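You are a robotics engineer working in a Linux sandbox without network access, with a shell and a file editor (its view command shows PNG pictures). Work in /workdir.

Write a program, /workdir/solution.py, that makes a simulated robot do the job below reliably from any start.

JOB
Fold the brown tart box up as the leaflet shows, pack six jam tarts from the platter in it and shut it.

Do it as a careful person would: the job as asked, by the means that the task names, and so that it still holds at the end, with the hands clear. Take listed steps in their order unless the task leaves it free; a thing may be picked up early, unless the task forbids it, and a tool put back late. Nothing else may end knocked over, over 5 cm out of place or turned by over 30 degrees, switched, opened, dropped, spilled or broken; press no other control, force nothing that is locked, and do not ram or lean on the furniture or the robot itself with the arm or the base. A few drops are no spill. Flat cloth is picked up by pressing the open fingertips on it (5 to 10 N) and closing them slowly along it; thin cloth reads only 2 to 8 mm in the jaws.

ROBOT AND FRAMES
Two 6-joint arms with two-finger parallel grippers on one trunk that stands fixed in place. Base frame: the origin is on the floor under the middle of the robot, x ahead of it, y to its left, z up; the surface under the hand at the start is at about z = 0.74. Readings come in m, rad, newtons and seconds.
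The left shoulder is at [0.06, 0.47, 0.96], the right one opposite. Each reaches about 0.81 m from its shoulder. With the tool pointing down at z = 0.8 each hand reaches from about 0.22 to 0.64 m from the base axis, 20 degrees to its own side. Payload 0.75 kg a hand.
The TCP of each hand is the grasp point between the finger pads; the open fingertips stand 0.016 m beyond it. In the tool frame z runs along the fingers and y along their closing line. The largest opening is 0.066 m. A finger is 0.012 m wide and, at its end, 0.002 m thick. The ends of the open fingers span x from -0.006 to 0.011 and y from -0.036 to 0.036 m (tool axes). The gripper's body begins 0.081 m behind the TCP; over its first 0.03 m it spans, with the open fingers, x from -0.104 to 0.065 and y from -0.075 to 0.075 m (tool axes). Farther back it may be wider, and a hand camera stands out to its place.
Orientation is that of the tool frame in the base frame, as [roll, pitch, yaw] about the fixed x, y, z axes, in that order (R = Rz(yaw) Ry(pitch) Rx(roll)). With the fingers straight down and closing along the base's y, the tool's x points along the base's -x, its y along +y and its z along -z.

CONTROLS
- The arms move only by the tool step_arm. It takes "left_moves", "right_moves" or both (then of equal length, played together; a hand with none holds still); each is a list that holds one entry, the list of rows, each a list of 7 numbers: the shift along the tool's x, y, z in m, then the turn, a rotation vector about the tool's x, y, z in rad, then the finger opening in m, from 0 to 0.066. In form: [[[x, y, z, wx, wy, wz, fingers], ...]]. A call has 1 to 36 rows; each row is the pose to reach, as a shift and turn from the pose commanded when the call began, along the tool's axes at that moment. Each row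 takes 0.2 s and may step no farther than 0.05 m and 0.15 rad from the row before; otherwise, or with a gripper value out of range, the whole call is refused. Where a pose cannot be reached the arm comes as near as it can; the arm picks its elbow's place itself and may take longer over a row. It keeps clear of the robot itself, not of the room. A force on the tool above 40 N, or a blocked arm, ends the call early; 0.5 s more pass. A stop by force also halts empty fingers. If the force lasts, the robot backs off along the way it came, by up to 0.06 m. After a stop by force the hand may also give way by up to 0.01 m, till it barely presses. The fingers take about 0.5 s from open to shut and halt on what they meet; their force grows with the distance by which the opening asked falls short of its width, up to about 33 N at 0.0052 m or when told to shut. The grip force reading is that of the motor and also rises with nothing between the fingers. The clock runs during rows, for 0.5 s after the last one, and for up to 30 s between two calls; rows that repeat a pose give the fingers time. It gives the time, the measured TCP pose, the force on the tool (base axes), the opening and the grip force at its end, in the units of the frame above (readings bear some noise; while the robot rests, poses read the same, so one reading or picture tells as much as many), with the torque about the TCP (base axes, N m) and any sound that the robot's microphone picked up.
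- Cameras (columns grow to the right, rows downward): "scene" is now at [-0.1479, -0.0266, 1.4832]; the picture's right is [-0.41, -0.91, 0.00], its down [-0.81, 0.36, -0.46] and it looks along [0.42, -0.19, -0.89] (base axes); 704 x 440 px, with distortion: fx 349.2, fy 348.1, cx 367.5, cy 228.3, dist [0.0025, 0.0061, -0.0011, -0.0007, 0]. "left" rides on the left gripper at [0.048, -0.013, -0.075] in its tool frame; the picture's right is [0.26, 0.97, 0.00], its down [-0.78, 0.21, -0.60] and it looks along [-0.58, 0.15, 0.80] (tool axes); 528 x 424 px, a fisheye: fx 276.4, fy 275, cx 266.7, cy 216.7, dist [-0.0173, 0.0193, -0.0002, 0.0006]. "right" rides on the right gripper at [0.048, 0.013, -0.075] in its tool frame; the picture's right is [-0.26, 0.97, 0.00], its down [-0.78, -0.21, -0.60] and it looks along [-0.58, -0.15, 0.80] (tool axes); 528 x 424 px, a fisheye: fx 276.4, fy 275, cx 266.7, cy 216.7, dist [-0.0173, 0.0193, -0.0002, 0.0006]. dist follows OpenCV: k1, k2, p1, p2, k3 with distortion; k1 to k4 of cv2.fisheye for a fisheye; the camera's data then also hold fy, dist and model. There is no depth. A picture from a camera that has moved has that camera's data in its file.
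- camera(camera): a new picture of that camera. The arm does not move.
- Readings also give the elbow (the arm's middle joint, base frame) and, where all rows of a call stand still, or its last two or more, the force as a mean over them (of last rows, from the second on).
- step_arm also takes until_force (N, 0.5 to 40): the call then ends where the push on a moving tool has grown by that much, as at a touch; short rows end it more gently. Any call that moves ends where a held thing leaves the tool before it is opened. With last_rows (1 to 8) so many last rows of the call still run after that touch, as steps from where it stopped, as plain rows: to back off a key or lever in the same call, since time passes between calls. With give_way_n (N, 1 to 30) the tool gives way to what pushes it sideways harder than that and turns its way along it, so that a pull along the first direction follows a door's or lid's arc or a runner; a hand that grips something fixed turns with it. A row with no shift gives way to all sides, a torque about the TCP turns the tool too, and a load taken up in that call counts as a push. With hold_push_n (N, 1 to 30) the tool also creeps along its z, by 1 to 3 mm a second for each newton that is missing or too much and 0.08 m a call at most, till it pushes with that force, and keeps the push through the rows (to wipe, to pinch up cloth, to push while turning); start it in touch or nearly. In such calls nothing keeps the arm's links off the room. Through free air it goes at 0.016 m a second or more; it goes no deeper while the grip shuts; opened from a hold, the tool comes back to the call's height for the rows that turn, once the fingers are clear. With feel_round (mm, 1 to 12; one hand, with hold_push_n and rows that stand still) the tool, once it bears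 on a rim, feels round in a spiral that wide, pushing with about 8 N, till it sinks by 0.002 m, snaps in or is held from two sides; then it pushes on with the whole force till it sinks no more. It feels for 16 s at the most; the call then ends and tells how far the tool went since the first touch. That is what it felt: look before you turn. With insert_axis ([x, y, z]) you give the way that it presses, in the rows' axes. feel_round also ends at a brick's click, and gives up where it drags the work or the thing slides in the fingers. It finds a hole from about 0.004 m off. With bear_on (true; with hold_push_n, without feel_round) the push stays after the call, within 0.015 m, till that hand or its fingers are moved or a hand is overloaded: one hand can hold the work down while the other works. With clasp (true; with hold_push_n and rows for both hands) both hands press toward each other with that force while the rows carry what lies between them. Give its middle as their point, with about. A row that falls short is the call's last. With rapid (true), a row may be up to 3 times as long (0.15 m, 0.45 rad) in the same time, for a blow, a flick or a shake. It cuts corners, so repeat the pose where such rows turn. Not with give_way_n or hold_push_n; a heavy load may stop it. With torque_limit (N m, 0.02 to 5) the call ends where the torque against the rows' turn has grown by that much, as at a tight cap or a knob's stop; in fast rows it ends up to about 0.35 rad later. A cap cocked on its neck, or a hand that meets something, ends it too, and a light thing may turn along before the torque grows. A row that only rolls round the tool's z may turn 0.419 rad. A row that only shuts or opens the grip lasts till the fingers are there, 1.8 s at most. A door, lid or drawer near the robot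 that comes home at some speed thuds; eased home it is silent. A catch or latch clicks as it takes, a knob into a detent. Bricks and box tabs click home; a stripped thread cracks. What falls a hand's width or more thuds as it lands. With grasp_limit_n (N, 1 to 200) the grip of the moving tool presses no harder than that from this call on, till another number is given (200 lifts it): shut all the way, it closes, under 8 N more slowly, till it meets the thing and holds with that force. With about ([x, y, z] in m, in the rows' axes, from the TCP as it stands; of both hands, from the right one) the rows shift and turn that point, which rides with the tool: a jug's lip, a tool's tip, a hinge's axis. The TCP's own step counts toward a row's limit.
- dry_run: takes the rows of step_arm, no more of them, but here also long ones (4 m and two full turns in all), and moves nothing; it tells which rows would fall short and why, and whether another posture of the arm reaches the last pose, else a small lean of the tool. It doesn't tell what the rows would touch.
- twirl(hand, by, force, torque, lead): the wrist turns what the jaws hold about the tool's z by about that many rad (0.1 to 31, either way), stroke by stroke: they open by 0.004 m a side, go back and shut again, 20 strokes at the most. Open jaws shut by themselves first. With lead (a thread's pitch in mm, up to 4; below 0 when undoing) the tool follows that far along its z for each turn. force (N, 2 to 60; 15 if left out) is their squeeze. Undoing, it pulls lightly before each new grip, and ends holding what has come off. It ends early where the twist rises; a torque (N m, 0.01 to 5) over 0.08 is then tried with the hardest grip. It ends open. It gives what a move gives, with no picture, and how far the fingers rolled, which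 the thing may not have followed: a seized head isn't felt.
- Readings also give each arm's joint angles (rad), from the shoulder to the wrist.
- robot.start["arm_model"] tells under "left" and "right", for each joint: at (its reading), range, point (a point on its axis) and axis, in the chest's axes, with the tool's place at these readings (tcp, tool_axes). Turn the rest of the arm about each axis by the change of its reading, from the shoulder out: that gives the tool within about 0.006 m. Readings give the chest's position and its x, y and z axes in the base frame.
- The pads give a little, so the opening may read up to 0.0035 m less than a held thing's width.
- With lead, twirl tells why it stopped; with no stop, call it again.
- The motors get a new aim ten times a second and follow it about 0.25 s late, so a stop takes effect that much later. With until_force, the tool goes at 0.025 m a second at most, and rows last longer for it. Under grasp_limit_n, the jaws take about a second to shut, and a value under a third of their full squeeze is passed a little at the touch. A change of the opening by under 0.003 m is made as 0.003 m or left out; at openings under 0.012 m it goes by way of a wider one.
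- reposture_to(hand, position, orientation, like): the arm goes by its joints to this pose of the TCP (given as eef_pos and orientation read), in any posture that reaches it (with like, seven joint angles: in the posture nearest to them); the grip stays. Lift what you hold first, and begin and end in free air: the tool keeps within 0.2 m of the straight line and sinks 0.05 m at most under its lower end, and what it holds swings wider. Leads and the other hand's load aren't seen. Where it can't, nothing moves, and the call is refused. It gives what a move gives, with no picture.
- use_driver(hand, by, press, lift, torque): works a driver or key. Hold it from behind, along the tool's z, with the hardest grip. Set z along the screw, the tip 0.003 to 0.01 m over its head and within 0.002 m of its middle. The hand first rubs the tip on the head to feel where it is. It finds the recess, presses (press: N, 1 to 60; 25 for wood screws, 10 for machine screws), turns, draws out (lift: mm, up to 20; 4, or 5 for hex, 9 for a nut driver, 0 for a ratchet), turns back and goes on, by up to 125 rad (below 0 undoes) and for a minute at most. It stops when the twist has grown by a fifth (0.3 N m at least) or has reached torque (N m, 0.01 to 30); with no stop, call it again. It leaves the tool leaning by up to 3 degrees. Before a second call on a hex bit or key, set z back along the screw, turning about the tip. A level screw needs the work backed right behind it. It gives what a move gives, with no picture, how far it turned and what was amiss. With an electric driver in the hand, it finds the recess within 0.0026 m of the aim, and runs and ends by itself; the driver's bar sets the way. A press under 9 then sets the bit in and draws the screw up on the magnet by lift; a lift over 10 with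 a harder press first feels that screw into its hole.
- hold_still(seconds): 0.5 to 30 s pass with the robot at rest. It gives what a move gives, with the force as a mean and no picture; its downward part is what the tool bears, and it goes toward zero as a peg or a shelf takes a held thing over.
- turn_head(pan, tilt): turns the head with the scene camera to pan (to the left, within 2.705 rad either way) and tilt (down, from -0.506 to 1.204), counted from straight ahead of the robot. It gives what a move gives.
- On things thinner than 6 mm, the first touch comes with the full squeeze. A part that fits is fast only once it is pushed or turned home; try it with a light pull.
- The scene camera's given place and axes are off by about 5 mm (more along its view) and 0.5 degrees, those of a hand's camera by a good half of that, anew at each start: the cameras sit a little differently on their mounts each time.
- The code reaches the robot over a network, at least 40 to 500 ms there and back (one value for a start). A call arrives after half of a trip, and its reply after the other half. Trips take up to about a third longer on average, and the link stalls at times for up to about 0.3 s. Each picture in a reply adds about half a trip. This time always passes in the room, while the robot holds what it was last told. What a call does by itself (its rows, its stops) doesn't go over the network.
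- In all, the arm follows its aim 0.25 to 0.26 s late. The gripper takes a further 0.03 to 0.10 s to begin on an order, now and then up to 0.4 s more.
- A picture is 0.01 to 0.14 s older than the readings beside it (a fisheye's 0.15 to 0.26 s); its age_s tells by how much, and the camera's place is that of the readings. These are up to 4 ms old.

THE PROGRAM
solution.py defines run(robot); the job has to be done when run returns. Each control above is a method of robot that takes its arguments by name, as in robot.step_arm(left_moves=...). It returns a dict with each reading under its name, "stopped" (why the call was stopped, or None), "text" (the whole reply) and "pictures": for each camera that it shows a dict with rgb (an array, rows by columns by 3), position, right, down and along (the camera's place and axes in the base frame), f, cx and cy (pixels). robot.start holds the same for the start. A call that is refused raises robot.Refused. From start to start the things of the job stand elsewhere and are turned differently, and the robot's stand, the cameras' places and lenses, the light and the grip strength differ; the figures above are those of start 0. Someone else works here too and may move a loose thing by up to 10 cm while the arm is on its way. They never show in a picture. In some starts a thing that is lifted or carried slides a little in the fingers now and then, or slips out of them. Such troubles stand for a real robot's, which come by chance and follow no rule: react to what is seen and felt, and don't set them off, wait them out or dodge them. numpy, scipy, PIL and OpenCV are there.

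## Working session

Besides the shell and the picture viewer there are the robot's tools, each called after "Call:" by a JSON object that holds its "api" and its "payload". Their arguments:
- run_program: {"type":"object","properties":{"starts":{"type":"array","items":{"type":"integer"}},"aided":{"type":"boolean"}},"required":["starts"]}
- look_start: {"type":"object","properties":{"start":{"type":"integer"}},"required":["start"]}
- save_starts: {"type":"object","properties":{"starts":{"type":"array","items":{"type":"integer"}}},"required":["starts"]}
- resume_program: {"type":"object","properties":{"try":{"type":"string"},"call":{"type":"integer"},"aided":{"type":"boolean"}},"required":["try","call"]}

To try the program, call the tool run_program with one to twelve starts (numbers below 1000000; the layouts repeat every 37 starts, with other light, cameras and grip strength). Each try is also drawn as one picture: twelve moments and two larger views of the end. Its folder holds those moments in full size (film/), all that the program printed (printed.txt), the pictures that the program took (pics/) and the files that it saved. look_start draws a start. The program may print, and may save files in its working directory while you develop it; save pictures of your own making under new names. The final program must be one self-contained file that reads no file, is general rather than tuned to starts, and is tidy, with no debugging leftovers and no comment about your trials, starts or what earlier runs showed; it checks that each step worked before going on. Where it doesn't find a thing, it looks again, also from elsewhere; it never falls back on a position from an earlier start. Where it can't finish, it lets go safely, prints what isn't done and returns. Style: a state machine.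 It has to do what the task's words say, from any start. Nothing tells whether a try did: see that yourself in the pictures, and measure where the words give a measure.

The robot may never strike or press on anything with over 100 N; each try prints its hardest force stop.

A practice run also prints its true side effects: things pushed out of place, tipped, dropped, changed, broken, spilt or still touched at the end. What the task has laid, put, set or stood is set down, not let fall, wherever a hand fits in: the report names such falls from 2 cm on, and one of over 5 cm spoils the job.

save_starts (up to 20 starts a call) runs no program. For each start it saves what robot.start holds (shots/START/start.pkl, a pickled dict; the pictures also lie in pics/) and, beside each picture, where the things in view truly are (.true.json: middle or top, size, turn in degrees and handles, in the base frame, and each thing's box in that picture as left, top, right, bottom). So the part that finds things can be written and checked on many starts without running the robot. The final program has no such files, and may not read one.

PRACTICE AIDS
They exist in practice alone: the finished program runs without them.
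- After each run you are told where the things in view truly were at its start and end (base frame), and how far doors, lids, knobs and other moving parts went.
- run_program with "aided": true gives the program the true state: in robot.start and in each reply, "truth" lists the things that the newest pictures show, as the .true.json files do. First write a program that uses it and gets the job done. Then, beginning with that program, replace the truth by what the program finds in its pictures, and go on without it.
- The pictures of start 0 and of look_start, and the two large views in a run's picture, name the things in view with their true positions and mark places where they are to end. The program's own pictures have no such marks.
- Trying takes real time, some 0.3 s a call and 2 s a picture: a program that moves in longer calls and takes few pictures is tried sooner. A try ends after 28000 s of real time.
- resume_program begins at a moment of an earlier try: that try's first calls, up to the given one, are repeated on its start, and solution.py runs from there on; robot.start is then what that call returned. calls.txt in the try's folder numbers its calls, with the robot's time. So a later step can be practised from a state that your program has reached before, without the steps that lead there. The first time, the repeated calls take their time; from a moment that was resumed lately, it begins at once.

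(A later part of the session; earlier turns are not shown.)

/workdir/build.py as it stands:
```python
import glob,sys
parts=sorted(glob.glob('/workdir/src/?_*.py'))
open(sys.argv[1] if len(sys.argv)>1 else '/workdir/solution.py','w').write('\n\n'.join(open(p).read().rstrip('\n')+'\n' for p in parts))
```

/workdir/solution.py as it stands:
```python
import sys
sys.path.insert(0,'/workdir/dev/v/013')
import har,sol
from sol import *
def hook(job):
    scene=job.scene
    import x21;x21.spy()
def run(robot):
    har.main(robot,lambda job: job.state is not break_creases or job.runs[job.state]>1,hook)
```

```bash
cd /workdir && cat src/o_machine.py; cat lg.sh; cat mk.py
```

```text
# ---------------------------------------------------------------- the job, as a state machine
# Each state looks at how far the job has got, does one piece of work and names the state that comes next.

CORNERS = ((-1, -1), (1, -1), (-1, 1), (1, 1))          # a side wall, and the end from which it is raised
ONE_SIDE = {corner: Stage(side_reaches(*corner)) for corner in CORNERS}
OTHER_SIDE = {corner: Stage(side_reaches(*corner) + EAR_REACHES, (0.425, -0.21, -6), 0.06) for corner in CORNERS}
EARS = Stage(EAR_REACHES, (0.425, -0.21, -6), 0.08)
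TIPPING = Stage([PIN_CREASE, FRONT_CREASE], (0.425, -0.21, -2), 0.08)
CURL = Stage([curl_reach()], (0.425, -0.275, -3), 0.025)
FRONT = Stage(front_reaches() + [back_crease_reach()], (0.41, -0.19, -10), 0.012, lid_rises=True)
LID = Stage(LID_REACHES, (0.405, -0.155, 0), 0.025, lid_rises=True)
PACK = Stage(pack_reaches(), (0.385, -0.14, -3), 0.035, lid_rises=True)


def survey(scene):
    """Finds the flat blank, the platter and the leaflet."""
    for hand in HANDS:
        scene.rig.reposture(hand, PARK[hand])
    blank = (0, None, None)
    for gaze in GAZES:
        scene.rig.turn_head(gaze)
        picture = scene.rig.picture("scene")
        scene.see_things(picture)
        blank = max(blank, find_blank(picture), key=lambda found: found[0])
        if blank[0] > 0.55 and scene.platter:
            scene.rig.turn_head(GAZES[0])
            scene.estimate.put_box((*blank[1], blank[2]), 12 * MM)
            scene.look()
            scene.bench_from = np.minimum(scene.bench_from, box_points(scene.estimate.poses()).min(0)[:2] - 0.035)
            return learn_right_arm
    raise Trouble("the blank or the platter can't be found")


def low_sides(scene):
    """The side walls that have yet to be raised; less will do once an ear that is folded in hinders the work."""
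    return [s for s in SIDES if scene.angles[SIDES[s] + " side"]
            < (48 if max(scene.angles[ear_name(s, end)] for end in (1, -1)) > 40 else 66)]


def next_corner(scene):
    """The corner at which work on a side wall has been begun, or else the one that is best to reach; its stage."""
    def way(corner):
        place = stages[corner].choose(scene, ONE_SIDE[corner].reaches)
        folded = scene.angles[ear_name(*corner)] > 40
        return 1.0 if place is None else apart(place, scene.estimate.place) + 0.2 * (corner[1] > 0) + 0.5 * folded

    low = low_sides(scene)
    stages = {corner: (OTHER_SIDE if len(low) == 1 else ONE_SIDE)[corner] for corner in CORNERS if corner[0] in low}
    corner = next((corner for corner in stages if stages[corner] is scene.stage), None) or min(stages, key=way)
    return corner, stages[corner]


def learn_right_arm(scene):
    """Looks at the blank with the right hand's camera: from wherever it reaches, then from close by."""
    way = scene.in_box_frame(shoulder("right")) * (1, 1, 0)
    views = [((0, -60, 0) + unit(way) * max(np.linalg.norm(way) - 440, back) + height * EZ, (0, -60, 0), turn)
             for back, height, turn in ((20, 290, 0), (90, 220, 40), (130, 250, -30))]
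    used = calibrate(scene, "right", views)
    if used:
        scene.park("right")
        scene.see_things(scene.rig.picture("scene"))
        next_corner(scene)[1].make_room(scene)
    if used + calibrate(scene, "right", VIEWS["right"]) < 4:
        raise Trouble("the right hand's camera doesn't show the blank")
    return raise_sides


def raise_sides(scene):
    if not low_sides(scene):
        return fold_ears
    (s, end), stage = next_corner(scene)
    side, ear = scene.angles[SIDES[s] + " side"], scene.angles[ear_name(s, end)]
    if side < 29:
        kind = "wall" if side >= 9 else "lever" if ear >= 11 else "ear"
        stage.make_room(scene, pinch_reach(s, end, kind))
        pinch_up(scene, s, end, kind)
    else:
        stage.make_room(scene, crease_reach(s, end))
        crease_side(scene, s, end)
    return raise_sides


def fold_ears(scene):
    if any(scene.angles[SIDES[s] + " side"] < 58 for s in low_sides(scene)):
        return raise_sides
    for s, end in ((-1, -1), (-1, 1), (1, 1), (1, -1)):
        if scene.angles[ear_name(s, end)] < 54:
            EARS.make_room(scene, sweep_reach(s, end))
            sweep_ear(scene, s, end)
            return fold_ears
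    return learn_left_arm


def learn_left_arm(scene):
    scene.park("right")
    scene.see_things(scene.rig.picture("scene"))
    EARS.make_room(scene, PIN_FRONT)
    scene.park("right")
    if calibrate(scene, "left", VIEWS["left"]) < 2:
        raise Trouble("the left hand's camera doesn't show the box")
    return square_back_ears


def square_back_ears(scene):
    for s in SIDES:
        ear = scene.angles[ear_name(s, -1)]
        if ear < 84:
            EARS.make_room(scene, squeeze_reach(s), PIN_FRONT)
            hold_box_down(scene, PIN_FRONT.pick(scene)[1])
            squeeze_ear(scene, s, 165 if ear < 76 else 170)
            return square_back_ears
    scene.park("left")
    return break_creases


def break_creases(scene):
    angles = scene.angles
    if min(angles[ear_name(s, 1)] for s in SIDES) < 45:
        return fold_ears
    if angles["inner"] < 40 and angles["front"] < 13:
        TIPPING.make_room(scene)
        break_front_crease(scene)
    elif angles["inner"] < 40:
        CURL.make_room(scene)
        curl_inner_wall(scene)
    elif angles["back"] < 15:
        FRONT.make_room(scene, back_crease_reach())
        break_back_crease(scene)
    else:
        return close_front
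    return break_creases


def close_front(scene):
    FRONT.make_room(scene, *front_reaches())
    scene.clamp = roll_front_wall(scene)
    return latch_front


def latch_front(scene):
    if not latch_front_wall(scene, scene.clamp):
        raise Trouble("the front wall's tabs didn't click home")
    scene.expect({"front": (89, 12), "top": (85, 2), "inner": (94, 2), "far side": (89, 5), "near side": (89, 5)})
    scene.look("right", 4 * MM)
    return check_front


def review_front(scene):
    """Sees how the front wall stands after the hands have had to let go of it."""
    scene.park(*HANDS)
    scene.expect({"front": (66, 14), "top": (45, 20), "inner": (85, 14), "far side": (78, 7), "near side": (78, 7),
                  "far front ear": (75, 8), "near front ear": (75, 8)})
    scene.look()
    return check_front


def check_front(scene):
    """With the hands off it, the front wall stays upright only if its tabs are in their slots."""
    if scene.angles["front"] < 80:
        return break_creases
    square = dict.fromkeys(("front", "far side", "near side", "far front ear", "near front ear"), (89.2, 0.5))
    scene.expect({**square, "top": (85, 2), "inner": (94, 2)})
    return fold_lid


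def fold_lid(scene):
    angles = scene.angles
    raised = angles["back"] + angles["lid"] > 12
    flat = [s for s in SIDES if angles[SIDES[s] + " wing"] < 42]
    slanted = [s for s in SIDES if angles[SIDES[s] + " wing"] < 86]
    if not slanted and angles["flap"] > 40 and raised:
        return pack_tarts
    loose_flap = {"flap": (-12, 8)} if angles["flap"] < 20 else {}
    if flat and raised:
        holds, results = wing_twist(flat[0]), {SIDES[flat[0]] + " wing": (56, 12), "back": (angles["back"], 4),
                                               "lid": (-3, 3), **loose_flap}
    elif angles["flap"] <= 40 and raised:
        holds, results = flap_fold, {"flap": (51, 10), "back": (16, 6), "lid": (-2, 3)}
    elif slanted and not flat and angles["flap"] > 40:
        s = slanted[0]
        LID.make_room(scene, brace_reach(), hem_reach(s))
        hold_box_down(scene, brace_reach())
        hem_wing(scene, s, (171 if s > 0 else 175) + 4 * (angles[SIDES[s] + " wing"] > 75))
        return fold_lid
    else:
        holds, results = lid_lift, {"back": (21, 7), "lid": (-2, 3), "far wing": (angles["far wing"], 3)}
    reach = held_reach(holds(angles))
    LID.make_room(scene, brace_reach(), reach)
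    hold_box_down(scene, brace_reach())
    fold_by_grip(scene, holds, results)
    return fold_lid


def count_tarts(scene):
    find_all_tarts(scene)
    if len(scene.tarts) < 6:
        raise Trouble("not all six tarts can be found")
    return shut_lid if all(packed(scene, spot) for spot in scene.tarts) else place_tart


def pack_tarts(scene):
    scene.let_box_go()
    PACK.make_room(scene, *shut_reaches())
    return count_tarts


def place_tart(scene):
    if all(packed(scene, spot) for spot in scene.tarts):
        return count_tarts
    move_tart(scene, next_move(scene))
    return place_tart


def shut_lid(scene):
    PACK.make_room(scene, *shut_reaches(), brace_reach(CLEAR_OF_FLAP))
    hold_box_down(scene, brace_reach(CLEAR_OF_FLAP))
    left, right = swing_lid_over(scene)
    if not tuck_flap(left):
        raise Trouble("the flap doesn't go in")
    press_lid_home(left)
    right.do([backstop(15), backstop(15).drawn_back(100)], rest=2)
    return check_lid


def check_lid(scene):
    """With the hands clear, sees whether the lid stays shut; if not, which step has to be done again."""
    scene.park(*HANDS)
    if lid_stands_open(scene):
        if scene.angles["lid"] > 10:
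            scene.expect({"back": (49, 8), "lid": (49, 8), "flap": (40, 18)})
        scene.look(spread=10 * MM)
        square = all(scene.angles[SIDES[s] + " wing"] > 86 for s in SIDES)
        return count_tarts if square and scene.angles["flap"] > 35 else fold_lid
    scene.expect({"back": (88, 2), "lid": (87, 6), "flap": (90, 3)})
    scene.look(spread=8 * MM)
    work = Work(scene, lid_press_reach())
    work.approach(work.last)
    if scene.angles["back"] + scene.angles["lid"] > 174:
        scene.park("left")
        return None
    press_lid_again(work)
    return check_lid


# For each state: what isn't done if it fails, how often it may run, and the state to go on with after trouble.
STATES_OF_JOB = {
    survey: ("the things are not found", 2, survey),
    learn_right_arm: ("the box is not folded", 3, learn_right_arm),
    raise_sides: ("the side walls are not up", 26, raise_sides),
    fold_ears: ("the ears are not folded in", 14, fold_ears),
    learn_left_arm: ("the box is only partly folded", 5, learn_left_arm),
    square_back_ears: ("the back ears are not square", 10, square_back_ears),
    break_creases: ("the front wall is not up", 14, break_creases),
    close_front: ("the front wall is not latched", 4, break_creases),
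    latch_front: ("the front wall is not latched", 4, review_front),
    review_front: ("the front wall may not be latched", 5, review_front),
    check_front: ("the front wall may not be latched", 5, review_front),
    fold_lid: ("the lid's wings and flap are not folded", 18, fold_lid),
    pack_tarts: ("the tarts are not packed", 3, pack_tarts),
    count_tarts: ("the tarts are not all packed", 12, count_tarts),
    place_tart: ("the tarts are not all packed", 34, count_tarts),
    shut_lid: ("the lid is not shut", 4, check_lid),
    check_lid: ("the lid may not be quite shut", 7, check_lid),
}


class Job:
    def __init__(self, robot):
        self.scene, self.state = Scene(robot), survey
        self.runs = dict.fromkeys(STATES_OF_JOB, 0)

    def step(self):
        """Runs the present state; after trouble the hands let go and the box is looked at afresh."""
        undone, most, fallback = STATES_OF_JOB[self.state]
        self.runs[self.state] += 1
        if self.runs[self.state] > most:
            print(f"Giving up: {undone}, and nothing after that is done.")
            self.state = None
            return self.attempt(self.scene.withdraw, lambda: self.scene.park(*HANDS))
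        try:
            self.state = self.state(self.scene)
        except (Trouble, self.scene.rig.robot.Refused) as trouble:
            print(f"Trying again, as {trouble}.")
            self.state = fallback
            self.attempt(self.scene.withdraw)
            if fallback is not survey:
                self.scene.estimate.doubt_folds()
                self.attempt(lambda: self.scene.look(spread=10 * MM))

    def attempt(self, *actions):
        for action in actions:
            try:
                action()
            except (Trouble, self.scene.rig.robot.Refused) as trouble:
                print(f"Going on, though {trouble}.")


def run(robot):
    job = Job(robot)
    while job.state:
        job.step()
#!/bin/bash
# lg.sh RUNGLOB [from-pattern] : compact log
for d in runs/$1; do echo "#### $d"; awk -v p="${2:-.}" '$0~p{f=1} f' $d/log.txt | sed -E 's/ +/ /g; s/\[ /[/g; s/\. / /g; s/\.\]/]/g; s/ miss//' | cut -c1-${W:-200} | grep -v "${X:-@@@}" | head -${N:-200}; done
"""python mk.py ['until expr'] ['hook code'] : writes a practice solution.py that runs the present sources under the harness"""
import glob,os,sys,shutil
n=len(glob.glob('/workdir/dev/v/*'));d='/workdir/dev/v/%03d'%n;os.makedirs(d)
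os.system('python /workdir/build.py %s/sol.py'%d);[shutil.copy(f,d) for f in ['/workdir/dev/har.py']+glob.glob('/workdir/dev/x[0-9]*.py')]
until=sys.argv[1] if len(sys.argv)>1 and sys.argv[1] else 'False';hook=sys.argv[2] if len(sys.argv)>2 else 'pass'
open('/workdir/solution.py','w').write('import sys\nsys.path.insert(0,%r)\nimport har,sol\nfrom sol import *\ndef hook(job):\n    scene=job.scene\n    %s\ndef run(robot):\n    har.main(robot,lambda job: %s,hook)\n'%(d,hook.replace('\n','\n    '),until));print(d)
```

```bash
cd /workdir/t && head -30 mock.py && time timeout 550 python mock.py "[33,0]" 2>&1 | tail -60
```

```text
from common import *
import sol, traceback
L=pickle.load(open('/workdir/t/layouts.pkl','rb'))
START=pickle.load(open('/workdir/shots/3/start.pkl','rb'))
class Refused(Exception): pass
class Fake:
    Refused=Refused
    def __init__(s):
        s.start=START;s.clock=0;s.calls=0;s.pics=0
        s.q={h:np.delete(START[h+'_joint angles'],2) for h in HANDS}
        s.cmd={h:s.q[h]-SAG*gravity_torque(h,s.q[h]) for h in HANDS}
        s.w={h:.066 for h in HANDS};s.worst=0
    def reply(s,text=''):
        r={'stopped':None,'text':text}
        for h in HANDS:
            q=s.rig.arms[h].aim;p,R=forward(h,q)
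            r.update({h+'_eef_pos':p,h+'_orientation':Rotation.from_matrix(R).as_euler('xyz'),h+'_joint angles':np.insert(q,2,0),h+'_ft_force':[0,0,20],h+'_torque':[0,0,0],h+'_grip_width':s.w[h],h+'_gripper_force':0})
        return r
    def step_arm(s,left_moves=None,right_moves=None,**o):
        names=[f.name for f in traceback.extract_stack()]
        held=.042 if 'move_tart' in names else .003
        text='click'
        for h,m in(('left',left_moves),('right',right_moves)):
            if m is None: continue
            rows=np.array(m[0]);assert 1<=len(rows)<=36
            last=np.zeros(7);p0,r0=forward(h,s.cmd[h]);q=s.cmd[h]
            for row in rows:
                assert np.linalg.norm(row[:3]-last[:3])<=.05 and np.linalg.norm(rotvec(rot(last[3:6]).T@rot(row[3:6])))<=.15,(row,last)
                assert 0<=row[6]<=.066
                last=row;qq=inverse(h,p0+r0@row[:3],r0@rot(row[3:6]),q)
33 ok clock 1252 cpu 77 pics 180 tartmoves 9 PUSHl[40. -4.] PUSHp[ 0. 40.] raise_(410,-225,-11) fold_e(380,-210,-16) break_(395,-275,-8) close_(386,-190,-14) fold_l(405,-155,-0) fold_l(405,-155,-5) fold_l(375,-155,-5)
0 ok clock 1171 cpu 47 pics 174 tartmoves 9 learn_(290,-254,0) PUSHl[40.  1.] PUSHp[ 0. 40.] raise_(410,-240,-6) fold_e(380,-225,-1) break_(410,-240,-2) break_(410,-275,-3) break_(395,-190,-15) fold_l(375,-155,-0)
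real	2m59.209s
user	2m4.987s
sys	0m0.216s
```

```bash
cd /workdir && cat /tmp/review.txt | tail -70; cat src/i_scene.py; cat t/review.py
```

```text
2 240 s low [] gain 0 ns 68>68/59 nbe 2>2/56
2 243 sr low ['ns', 'nbe'] gain 8 ns 69>86/59 nbe 2>-0/56
2 251 s low [] gain 0 ns 67>67/56 nbe 3>3/60
2 254 sr low ['ns', 'nbe'] gain 0 ns 67>67/56 nbe 2>2/60
2 260 sr low ['nbe'] gain 0 ns 65>65/54
2 277 sr low ['ns', 'nfe'] gain 13 ns 64>54/54
2 286 sr low ['fro', 'ns', 'nfe'] gain 63 ns 64>29/30 nfe 62>-1/-2
19 297 sr low [] gain 0 nfe 65>65/50
2 289 sr low ['fro', 'fbe', 'ns'] gain 17 ns 64>26/30 nfe 62>62/-2
19 300 sr low ['nfe'] gain 9 nfe 65>51/50
19 306 sr low ['fla', 'nfe'] gain 8 nfe 65>51/50
2 298 sr low ['fbe', 'ns'] gain 12 ns 64>26/30 nfe 62>62/-1
2 301 sr low ['ns'] gain 12 ns 65>26/?
19 309 sr low ['fla', 'nfe'] gain 9 nfe 65>51/50
2 310 sr low ['ns'] gain 11 ns 65>27/30
19 319 sr low ['fla', 'nfe'] gain 0 nfe 65>65/50
2 315 sl low ['ns', 'nfe'] gain 45 ns 65>28/30 nfe 59>-3/-1
19 322 sr low ['nfe'] gain 10 nfe 65>51/50
2 318 sl low ['ns', 'nfe', 'nbe'] gain 59 ns 65>29/30 nfe 59>8/-1
19 328 sr low ['nfe'] gain 0 nfe 65>65/50
2 321 s low ['ns'] gain 12 ns 65>27/30 nfe 59>59/-1
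19 331 sr low ['fla', 'nfe'] gain 9 nfe 65>51/50
2 330 sr low ['fro', 'ns', 'nfe'] gain 0 ns 65>65/30 nfe 59>59/-1
19 337 sr low ['nfe'] gain 7 nfe 65>48/50
19 341 sr low ['nfe'] gain 10 nfe 65>51/50
2 335 sr low ['fro', 'ns', 'nfe', 'nbe'] gain 59 ns 64>30/30 nfe 59>-1/-1
19 348 sr low ['nfe'] gain 11 nfe 65>49/50
19 352 sr low [] gain 0 nfe 65>65/50
19 362 sr low [] gain 0 nfe 65>65/50
2 338 sr low ['fro', 'ns', 'nfe'] gain 39 ns 65>29/30 nfe 59>1/-1
19 365 sr low ['nfe'] gain 9 nfe 65>51/50
19 375 sr low ['nfe'] gain 0 nfe 65>65/55
2 345 sr low ['fro', 'ns', 'nfe', 'nbe'] gain 42 ns 66>29/30 nfe 59>2/-1 nbe 87>59/58
19 378 sr low ['nfe'] gain 0 nfe 65>65/55
2 360 sr low ['ns'] gain 59 ns 65>30/? nfe 59>-1/?
2 363 s low ['ns'] gain 8 ns 65>26/30 nfe 59>59/-1 nbe 87>86/58
2 373 s low ['ns'] gain 11 ns 65>26/30 nfe 59>59/-1 nbe 87>86/58
2 376 s low ['ns'] gain 8 ns 65>26/30 nfe 59>59/-1 nbe 87>86/58
2 386 s low ['ns'] gain 12 ns 65>26/30 nfe 59>59/-1 nbe 86>87/58
2 390 sr low ['ns', 'nfe'] gain 38 ns 66>28/30 nfe 60>-1/-1 nbe 86>86/58
2 398 s low ['ns'] gain 12 ns 66>25/30 nfe 60>60/-1 nbe 86>86/58
19 473 s low [] gain 0 inn 64>64/45 ns 70>70/54
2 401 sr low ['ns', 'nfe'] gain 38 ns 66>28/30 nfe 60>-1/-1 nbe 86>86/58
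2 410 s low ['ns'] gain 12 ns 66>25/30 nfe 60>60/-1 nbe 86>86/58
2 413 sr low ['ns', 'nfe'] gain 37 ns 66>28/30 nfe 61>-1/-1 nbe 86>86/58
2 423 s low ['ns'] gain 12 ns 66>25/30 nfe 61>61/-1 nbe 86>86/58
2 426 sr low ['ns', 'nfe'] gain 39 ns 65>28/30 nfe 60>-1/-1 nbe 86>86/58
19 513 sr low [] gain 0 top 61>61/50
2 435 s low ['ns'] gain 12 ns 65>25/30 nfe 60>60/-1 nbe 86>86/58
2 439 s low ['ns'] gain 8 ns 65>25/30 nfe 60>60/-1 nbe 86>86/58
2 447 s low ['ns'] gain 12 ns 65>25/30 nfe 60>60/-1 nbe 86>86/58
2 450 s low ['ns'] gain 8 ns 65>25/30 nfe 60>60/-1 nbe 86>86/58
2 457 s low ['ns'] gain 12 ns 65>25/30 nfe 60>60/-1 nbe 86>86/58
2 460 s low ['ns'] gain 8 ns 65>25/30 nfe 60>60/-1 nbe 86>86/58
2 470 s low ['ns'] gain 12 ns 65>25/30 nfe 60>60/-1 nbe 86>86/58
2 473 s low ['ns'] gain 8 ns 65>25/30 nfe 60>60/-1 nbe 86>86/58
2 483 s low ['ns'] gain 12 ns 65>25/30 nfe 60>60/-1 nbe 86>86/58
2 486 s low ['ns'] gain 9 ns 65>26/30 nfe 60>60/-1 nbe 86>86/58
2 496 s low ['ns'] gain 12 ns 65>26/30 nfe 60>60/-1 nbe 86>86/58
2 499 s low ['ns'] gain 8 ns 65>26/30 nfe 60>60/-1 nbe 86>86/58
2 507 s low ['ns'] gain 12 ns 65>26/30 nfe 60>60/-1 nbe 86>86/58
2 510 s low ['ns'] gain 9 ns 65>26/30 nfe 60>60/-1 nbe 86>86/58
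2 519 s low ['ns'] gain 12 ns 65>26/30 nfe 60>60/-1 nbe 86>86/58
2 522 s low ['ns'] gain 9 ns 65>26/30 nfe 60>60/-1 nbe 86>86/58
2 532 s low ['ns'] gain 12 ns 65>26/30 nfe 60>60/-1 nbe 86>86/58
10 211 s low [] gain 0 nbe -0>-0/60
10 214 sr low ['ns', 'nbe'] gain 29 ns 71>68/66 nbe -0>59/60
# ---------------------------------------------------------------- what stands on the table

PARK = {hand: inverse(hand, np.array([0.30, 0.47 * SIDE[hand], 1.07]), DOWN) for hand in HANDS}
GAZES = ((0.42, -0.14), (0.42, -0.4), (0.42, 0.12))         # spots on the bench that the head turns to
REFOLD = {"top": 3, "lid": 4}       # how much less than the other folds these may change unforeseen


class Scene:
    """The box, the things around it, and the ways between them."""

    def __init__(self, robot):
        self.rig = Rig(robot)
        self.estimate = self.rig.estimate
        self.platter = self.leaflet = None
        self.tarts = []
        self.pushed = set()     # the things that have been pushed aside
        self.bench_from = (0.245, -0.72)        # the box is safe on the bench this near and this far to the right
        self.clamp = None       # the left hand's work while it holds the front wall together
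        self.stage = None       # the stage of the work that the box has been placed for
        self.cramped = False    # whether no one place suits all of that stage
        self.steady = None      # the left hand's work while it holds the box down, and the count of stops before it

    @property
    def frame(self):
        return table_frame(self.estimate.place)

    @property
    def angles(self):
        return self.estimate.angles

    @property
    def things(self):
        """What stands on the bench beside the box."""
        return ([thing for thing in (self.platter, self.leaflet) if thing]
                + [Tart(spot) for spot in self.tarts if not self.holds(spot)])

    @property
    def obstacles(self):
        return [SHOULDER_PLATE] + self.things + [Tart(spot) for spot in self.tarts if self.holds(spot)]

    def holds(self, spot):
        """Whether a spot lies within the box."""
        return abs(self.in_box_frame(spot)[:2]).max() < 90

    def in_box_frame(self, point):
        origin, axes = self.frame
        return (point - origin) @ axes / MM

    def expect(self, folds):
        """Takes note of the angle that each of some folds is about to have, and by how much it may differ."""
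        for fold, (angle, spread) in folds.items():
            self.estimate.expect(fold, angle, spread)

    def other_arm(self, hand):
        arm = self.rig.arms[OTHER[hand]]
        return arm_points(arm.hand, arm.true_joints, arm.width)

    def travel(self, hand, goal, grip=None):
        arm = self.rig.arms[hand]
        blocks = self.obstacles + [TABLE] + box_blocks(self.estimate.poses())
        route = find_route(hand, arm.aimed_joints, goal, max(arm.width, grip or 0), blocks, self.other_arm(hand))
        stopped = self.rig.play({hand: [(q, grip, 0) for q in route]}, rest=2, grasp_limit_n=FIRM)
        if stopped:
            raise Trouble(f"the {hand} hand was stopped on its way ({stopped})")

    def park(self, *hands):
        if "left" in hands:
            self.let_box_go()
        for hand in hands:
            if abs(self.rig.arms[hand].aimed_joints - PARK[hand]).max() > 0.2:
                self.travel(hand, PARK[hand], OPEN)

    def let_box_go(self):
        if self.steady:
            (work, _), self.steady = self.steady, None
            work.lift_off(90)

    def withdraw(self):
        """Lets go of everything and draws both hands back, whatever they were doing."""
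        self.steady = None
        for hand in HANDS[::-1]:
            arm = self.rig.arms[hand]
            position, axes = arm.pose
            if position[2] > TABLE_Z + 0.14 and arm.squeeze < 2:
                continue
            arm.aim = arm.joints.copy()
            grip = min(OPEN, arm.width + 0.018)
            path = [(arm.aimed_joints, grip, 0)] * 3
            for shift in (0.02 * EZ - 0.07 * axes[:, 2], -0.07 * axes[:, 2], 0.06 * EZ, 0.02 * EZ):
                way = follow(hand, arm.aimed_joints, line((position, axes), (position + shift, axes), 0.015))
                if way:
                    path += [(q, grip, 0) for q in way]
                    break
            for _ in range(2):
                if not self.rig.play({hand: path}, rest=2, grasp_limit_n=FIRM):
                    break
        for hand, arm in self.rig.arms.items():
            if arm.pose[0][2] > TABLE_Z + 0.06:
                self.rig.reposture(hand, arm.aimed_joints)

    def see_things(self, picture):
        """Places the platter, its tarts and the leaflet, as far as a picture shows them plainly."""
        score, centre, yaw = find_platter(picture)
        if score > 0.55:
            self.platter = Block((*centre, TABLE_Z), rot_z(yaw), (*PLATTER_HALF, PLATTER_HEIGHT))
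            spots = find_tarts(picture, centre - 0.17, centre + 0.17, TABLE_Z + PLATTER_HEIGHT)
            self.tarts = [spot for spot in spots if self.platter.distance(spot) < 0.005][:6]
        score, foot, yaw = find_leaflet(picture)
        if score > 0.25:
            axes, (width, height) = leaflet_axes(yaw), LEAFLET_SIZE
            self.leaflet = Block((*foot, TABLE_Z) + axes @ (0.045, 0, height / 2), axes,
                                 (0.05, width / 2 + 0.005, height / 2 + 0.005))

    def look(self, hand=None, spread=2 * MM):
        """Brings the box's place and folds up to date; it may have been pushed by about `spread`."""
        self.estimate.loosen_box(spread)
        doubts = {fold: self.estimate.doubt(fold) for fold in FOLDS}
        pictures = [self.rig.picture(camera) for camera in ("scene", hand) if camera]
        fit = self.match(pictures)
        for gaze in GAZES:
            if fit:
                break
            self.withdraw()
            self.park(*HANDS)
            self.rig.turn_head(gaze)
            fit = self.match([self.rig.picture("scene")])
            self.rig.turn_head(GAZES[0])
            if fit and hand:
                raise Trouble("the box was out of sight")
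        if not fit:
            raise Trouble("the box can't be found")
        fit = self.review(fit)
        for fold, doubt in doubts.items():
            if len(fit.pictures) == 1 and doubt > 4:        # the scene camera alone doesn't settle a fold
                self.expect({fold: (self.angles[fold], 0.8 * doubt)})
        self.estimate.last_seen = self.angles
        return fit

    def review(self, fit):
        """Looks over the whole range of each fold whose panel the pictures don't bear out."""
        estimate = self.estimate
        for fold in FOLDS:
            if fit.support(fold) < 0.3:
                found, angles = (estimate.x, estimate.cov), estimate.angles
                fit.undo()
                self.expect({name: (angles[name], 22) for name in carried_by(fold) if fit.support(name) < 0.3})
                other = Fit(estimate, fit.pictures)
                if other.support(fold) > 0.45 and other.score > fit.score + 7:
                    fit = other
                else:
                    estimate.x, estimate.cov = found
        return fit

    def match(self, pictures):
        """Fits the box as it is expected, or else as moved or as folded otherwise; None if nothing fits."""
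        estimate = self.estimate
        near = Fit(estimate, pictures)
        if len(pictures) > 1 and near.agreement()[1] < 0.5:
            near.undo()
            near = Fit(estimate, pictures[:1])
        if near.agreement()[0] > 0.75:
            return near
        best, found, share = near, (estimate.x, estimate.cov), np.nan_to_num(near.agreement()[0])
        for refold, shift in ((False, True), (True, False), (True, True)):
            misfits = [fold for fold in FOLDS if refold and best.agreement(carried_by(fold))[0] < 0.55]
            if share > 0.75 or refold and not misfits:
                break
            near.undo()
            if shift:
                estimate.put_box(search_box(estimate, pictures[0]), 5 * MM)
            for fold in misfits:
                estimate.expect(fold, estimate.angles[fold], max(estimate.doubt(fold), REFOLD.get(fold, 12)))
            fit = Fit(estimate, pictures)
            if fit.agreement()[0] > max(0.55, share + 0.1):
                best, found, share = fit, (estimate.x, estimate.cov), fit.agreement()[0]
        if share > 0.5:
            estimate.x, estimate.cov = found
            return best
        near.undo()
        return None
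from refit import *
def one(run):
    out=[];d='/workdir/runs/'+run
    ns=sorted({int(os.path.basename(f)[1:5]) for f in glob.glob(d+'/rec/f*.pkl')})
    for n in ns:
        try: f,pics=load(run,n)
        except Exception as ex: continue
        if n<45: continue
        sc=Scene.__new__(Scene);e=sc.estimate=Estimate();e.x,e.cov=(a.copy() for a in f['prior'])
        for p in pics: e.place_camera(p)
        fit=sc.match(pics)
        if not fit: continue
        A=e.angles;low=[k for k in FOLDS if fit.support(k)<0.3];s0=fit.score;f2=sc.review(fit);B=e.angles;T=f['T']
        ch=[k for k in FOLDS if abs(A[k]-B[k])>3];bad=[k for k in FOLDS if k in T and abs(B[k]-T[k])>9]
        if ch or bad: print(run[9:],n,''.join(p.camera[0] for p in fit.pictures),'low',[short(k) for k in low],'gain %.0f'%(f2.score-s0),*['%s %.0f>%.0f/%s'%(short(k),A[k],B[k],'%.0f'%T[k] if k in T else '?') for k in FOLDS if k in ch+bad],flush=True)
        out.append(len(low))
    return out
if __name__=='__main__':
    from multiprocessing import Pool
    with Pool(2) as P: R=sum(P.map(one,sys.argv[1:],1),[])
    print(len(R),np.mean(R))
```

```bash
cd /workdir && python mk.py "(job.runs[job.state]>13 and job.state is not place_tart) or har.SPY.clock>2100"
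```

```text
/workdir/dev/v/014
```

Call:
{"api": "run_program", "payload": {"starts": [2,6,8,33,5,15,16,17,18,20,21,22], "aided": true}}

```text
start 2: the program ran to its end; ended at 1336 s after 756 calls; force stops 1, the hardest at 40 N; side effects: none; picture: runs/151_start2/film.png
truly, at the start (base frame, m): brown tart box middle [0.364, -0.248, 0.741], turned -178.0 degrees; jam tart middle [0.324, 0.174, 0.761], turned 148.0 degrees; brown tart box inside top [0.364, -0.249, 0.743], turned -178.0 degrees; jam tart middle [0.498, 0.214, 0.761], turned 138.0 degrees; jam tart middle [0.432, 0.111, 0.761], turned 108.0 degrees; jam tart middle [0.513, 0.132, 0.761], turned 150.0 degrees; jam tart middle [0.408, 0.195, 0.761], turned 125.0 degrees; jam tart middle [0.341, 0.089, 0.761], turned -176.0 degrees; brown tart box wall top middle [0.358, -0.1, 0.741], turned to 0.0 degrees (shut 90.0, open 0.0); brown tart box front wall middle [0.359, -0.124, 0.741], turned to -0.0 degrees (shut 90.0, open 0.0); brown tart box inner wall middle [0.357, -0.075, 0.741], turned to 0.0 degrees (shut 90.0, open 0.0); brown tart box right front ear middle [0.241, -0.127, 0.741], turned to 0.0 degrees (shut 90.0, open 0.0); brown tart box left front ear middle [0.477, -0.117, 0.741], turned to 0.0 degrees (shut 90.0, open 0.0); brown tart box right side middle [0.246, -0.253, 0.741], turned to 0.0 degrees (shut 90.0, open 0.0); platter middle [0.419, 0.152, 0.745], turned 104.0 degrees; brown tart box left side middle [0.482, -0.243, 0.741], turned to 0.0 degrees (shut 90.0, open 0.0)
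truly, at the end (base frame, m): brown tart box inside top [0.382, -0.162, 0.743], turned 179.0 degrees; brown tart box back wall middle [0.38, -0.263, 0.763], turned to 87.3 degrees (shut 90.0, open 0.0); brown tart box lid middle [0.382, -0.168, 0.781], turned to 94.7 degrees (shut 90.0, open 0.0); brown tart box right lid wing middle [0.29, -0.164, 0.764], turned to 92.4 degrees (shut 90.0, open 0.0); brown tart box right side middle [0.285, -0.159, 0.763], turned to 89.4 degrees (shut 90.0, open 0.0)
truly, parts that move: brown tart box wall top turns from 90 (shut) to 0 (open) degrees: 0 at the start, 0 to 84.3 on the way, 84 at the end; brown tart box front wall turns from 90 (shut) to 0 (open) degrees: -0 at the start, -0 to 90.7 on the way, 89.3 at the end; brown tart box inner wall turns from 90 (shut) to 0 (open) degrees: 0 at the start, 0 to 126.2 on the way, 95.1 at the end; brown tart box right front ear turns from 90 (shut) to 0 (open) degrees: 0 at the start, 0 to 90.4 on the way, 89.5 at the end; brown tart box left front ear turns from 90 (shut) to 0 (open) degrees: 0 at the start, -1.4 to 90.3 on the way, 89.5 at the end; brown tart box right side turns from 90 (shut) to 0 (open) degrees: 0 at the start, 0 to 129.6 on the way, 89.4 at the end; brown tart box left side turns from 90 (shut) to 0 (open) degrees: 0 at the start, -0.1 to 135.5 on the way, 89.4 at the end; brown tart box back wall turns from 90 (shut) to 0 (open) degrees: -0 at the start, -2.6 to 90.6 on the way, 87.3 at the end
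Trying again, as the right hand was stopped (stopped in row 4 (right hand): the force on the tool passed its limit at 40 N (the readings are from after the stop); the commanded pose is now the measured one).
Trying again, as the left hand slid off the inner wall.
Trying again, as there is no room to work on the box.

start 6: the program ran to its end; ended at 1207 s after 642 calls; force stops 0; side effects: none; picture: runs/151_start6/film.png
truly, at the start (base frame, m): brown tart box middle [0.374, -0.242, 0.741], turned -170.0 degrees; jam tart middle [0.372, 0.052, 0.761], turned -72.0 degrees; brown tart box inside top [0.375, -0.243, 0.743], turned -170.0 degrees; jam tart middle [0.289, 0.142, 0.761], turned -46.0 degrees; jam tart middle [0.466, 0.135, 0.761], turned -12.0 degrees; jam tart middle [0.373, 0.14, 0.761], turned -88.0 degrees; jam tart middle [0.458, 0.048, 0.761], turned -48.0 degrees; jam tart middle [0.281, 0.06, 0.761], turned -58.0 degrees; platter middle [0.373, 0.097, 0.745], turned -93.0 degrees; brown tart box right front ear middle [0.237, -0.137, 0.741], turned to 0.0 degrees (shut 90.0, open 0.0); brown tart box wall top middle [0.35, -0.095, 0.741], turned to 0.0 degrees (shut 90.0, open 0.0); brown tart box inner wall middle [0.346, -0.071, 0.741], turned to 0.0 degrees (shut 90.0, open 0.0); brown tart box front wall middle [0.354, -0.12, 0.741], turned to -0.0 degrees (shut 90.0, open 0.0); brown tart box right side middle [0.258, -0.261, 0.741], turned to 0.0 degrees (shut 90.0, open 0.0); brown tart box left front ear middle [0.47, -0.098, 0.741], turned to 0.0 degrees (shut 90.0, open 0.0); brown tart box left side middle [0.491, -0.222, 0.741], turned to 0.0 degrees (shut 90.0, open 0.0)
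truly, at the end (base frame, m): brown tart box inside top [0.407, -0.158, 0.743], turned -180.0 degrees; brown tart box back wall middle [0.407, -0.259, 0.763], turned to 87.3 degrees (shut 90.0, open 0.0); brown tart box lid middle [0.407, -0.163, 0.781], turned to 94.7 degrees (shut 90.0, open 0.0); brown tart box right lid wing middle [0.316, -0.161, 0.764], turned to 94.6 degrees (shut 90.0, open 0.0); brown tart box right side middle [0.31, -0.157, 0.763], turned to 89.4 degrees (shut 90.0, open 0.0)
truly, parts that move: brown tart box right front ear turns from 90 (shut) to 0 (open) degrees: 0 at the start, -0.3 to 90.1 on the way, 89.5 at the end; brown tart box wall top turns from 90 (shut) to 0 (open) degrees: 0 at the start, 0 to 82.3 on the way, 81.4 at the end; brown tart box inner wall turns from 90 (shut) to 0 (open) degrees: 0 at the start, 0 to 136.4 on the way, 97.8 at the end; brown tart box front wall turns from 90 (shut) to 0 (open) degrees: -0 at the start, -0 to 90.7 on the way, 89.4 at the end; brown tart box right side turns from 90 (shut) to 0 (open) degrees: 0 at the start, -0.1 to 134.5 on the way, 89.4 at the end; brown tart box left front ear turns from 90 (shut) to 0 (open) degrees: 0 at the start, -1.4 to 90.1 on the way, 89.5 at the end; brown tart box left side turns from 90 (shut) to 0 (open) degrees: 0 at the start, -0.1 to 135.6 on the way, 89.4 at the end; brown tart box right lid wing turns from 90 (shut) to 0 (open) degrees: 0 at the start, 0 to 172 on the way, 94.6 at the end
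Trying again, as a tart isn't where it should be.

start 8: the program ran to its end; ended at 1283 s after 751 calls; force stops 0; side effects: none; picture: runs/151_start8/film.png
truly, at the start (base frame, m): brown tart box middle [0.434, -0.112, 0.741], turned 176.0 degrees; jam tart middle [0.464, 0.348, 0.761], turned 64.0 degrees; brown tart box inside top [0.434, -0.113, 0.743], turned 176.0 degrees; jam tart middle [0.493, 0.266, 0.761], turned 40.0 degrees; jam tart middle [0.381, 0.322, 0.761], turned 100.0 degrees; jam tart middle [0.52, 0.179, 0.761], turned 54.0 degrees; jam tart middle [0.411, 0.234, 0.761], turned 24.0 degrees; jam tart middle [0.44, 0.156, 0.761], turned 66.0 degrees; brown tart box right side middle [0.316, -0.104, 0.741], turned to 0.0 degrees (shut 90.0, open 0.0); brown tart box right front ear middle [0.324, 0.021, 0.741], turned to 0.0 degrees (shut 90.0, open 0.0); platter middle [0.451, 0.251, 0.745], turned 19.0 degrees; brown tart box front wall middle [0.441, 0.011, 0.741], turned to -0.0 degrees (shut 90.0, open 0.0); brown tart box wall top middle [0.443, 0.036, 0.741], turned to 0.0 degrees (shut 90.0, open 0.0); brown tart box inner wall middle [0.444, 0.061, 0.741], turned to 0.0 degrees (shut 90.0, open 0.0); brown tart box right back ear middle [0.309, -0.227, 0.741], turned to 0.0 degrees (shut 90.0, open 0.0); brown tart box back wall middle [0.426, -0.235, 0.741], turned to -0.0 degrees (shut 90.0, open 0.0)
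truly, at the end (base frame, m): brown tart box inside top [0.399, -0.149, 0.743], turned 179.0 degrees; brown tart box back wall middle [0.398, -0.25, 0.763], turned to 87.2 degrees (shut 90.0, open 0.0); platter middle [0.451, 0.251, 0.745], turned 19.0 degrees; brown tart box lid middle [0.399, -0.155, 0.781], turned to 94.7 degrees (shut 90.0, open 0.0); brown tart box right lid wing middle [0.308, -0.151, 0.764], turned to 92.3 degrees (shut 90.0, open 0.0); brown tart box right side middle [0.302, -0.146, 0.763], turned to 89.4 degrees (shut 90.0, open 0.0)
truly, parts that move: brown tart box right side turns from 90 (shut) to 0 (open) degrees: 0 at the start, -0.1 to 134.4 on the way, 89.4 at the end; brown tart box right front ear turns from 90 (shut) to 0 (open) degrees: 0 at the start, -0.3 to 90 on the way, 89.5 at the end; brown tart box front wall turns from 90 (shut) to 0 (open) degrees: -0 at the start, -0 to 90.7 on the way, 89.4 at the end; brown tart box wall top turns from 90 (shut) to 0 (open) degrees: 0 at the start, 0 to 84.4 on the way, 83.2 at the end; brown tart box inner wall turns from 90 (shut) to 0 (open) degrees: 0 at the start, 0 to 134.4 on the way, 95.9 at the end; brown tart box right back ear turns from 90 (shut) to 0 (open) degrees: 0 at the start, -0.1 to 165.3 on the way, 86.4 at the end; brown tart box back wall turns from 90 (shut) to 0 (open) degrees: -0 at the start, -2.4 to 90.6 on the way, 87.2 at the end; brown tart box left side turns from 90 (shut) to 0 (open) degrees: 0 at the start, -0.1 to 134.4 on the way, 89.4 at the end
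Trying again, as the left hand slid off the inner wall.
Trying again, as a tart isn't where it should be.

start 33: the program ran to its end; ended at 1035 s after 519 calls; force stops 0; side effects: none; picture: runs/151_start33/film.png
truly, at the start (base frame, m): brown tart box middle [0.311, -0.258, 0.741], turned 159.0 degrees; jam tart middle [0.477, 0.076, 0.761], turned 75.0 degrees; brown tart box inside top [0.31, -0.26, 0.743], turned 159.0 degrees; jam tart middle [0.356, 0.089, 0.761], turned 45.0 degrees; jam tart middle [0.42, 0.148, 0.761], turned 61.0 degrees; jam tart middle [0.295, 0.16, 0.761], turned 121.0 degrees; jam tart middle [0.411, 0.026, 0.761], turned 87.0 degrees; jam tart middle [0.364, 0.214, 0.761], turned 85.0 degrees; platter middle [0.387, 0.119, 0.745], turned 40.0 degrees; brown tart box front wall middle [0.354, -0.142, 0.741], turned to -0.0 degrees (shut 90.0, open 0.0); brown tart box wall top middle [0.363, -0.119, 0.741], turned to 0.0 degrees (shut 90.0, open 0.0); brown tart box inner wall middle [0.371, -0.096, 0.741], turned to 0.0 degrees (shut 90.0, open 0.0); brown tart box right front ear middle [0.244, -0.099, 0.741], turned to 0.0 degrees (shut 90.0, open 0.0); brown tart box right side middle [0.2, -0.217, 0.741], turned to 0.0 degrees (shut 90.0, open 0.0); brown tart box left front ear middle [0.465, -0.182, 0.741], turned to 0.0 degrees (shut 90.0, open 0.0); brown tart box left side middle [0.421, -0.299, 0.741], turned to 0.0 degrees (shut 90.0, open 0.0)
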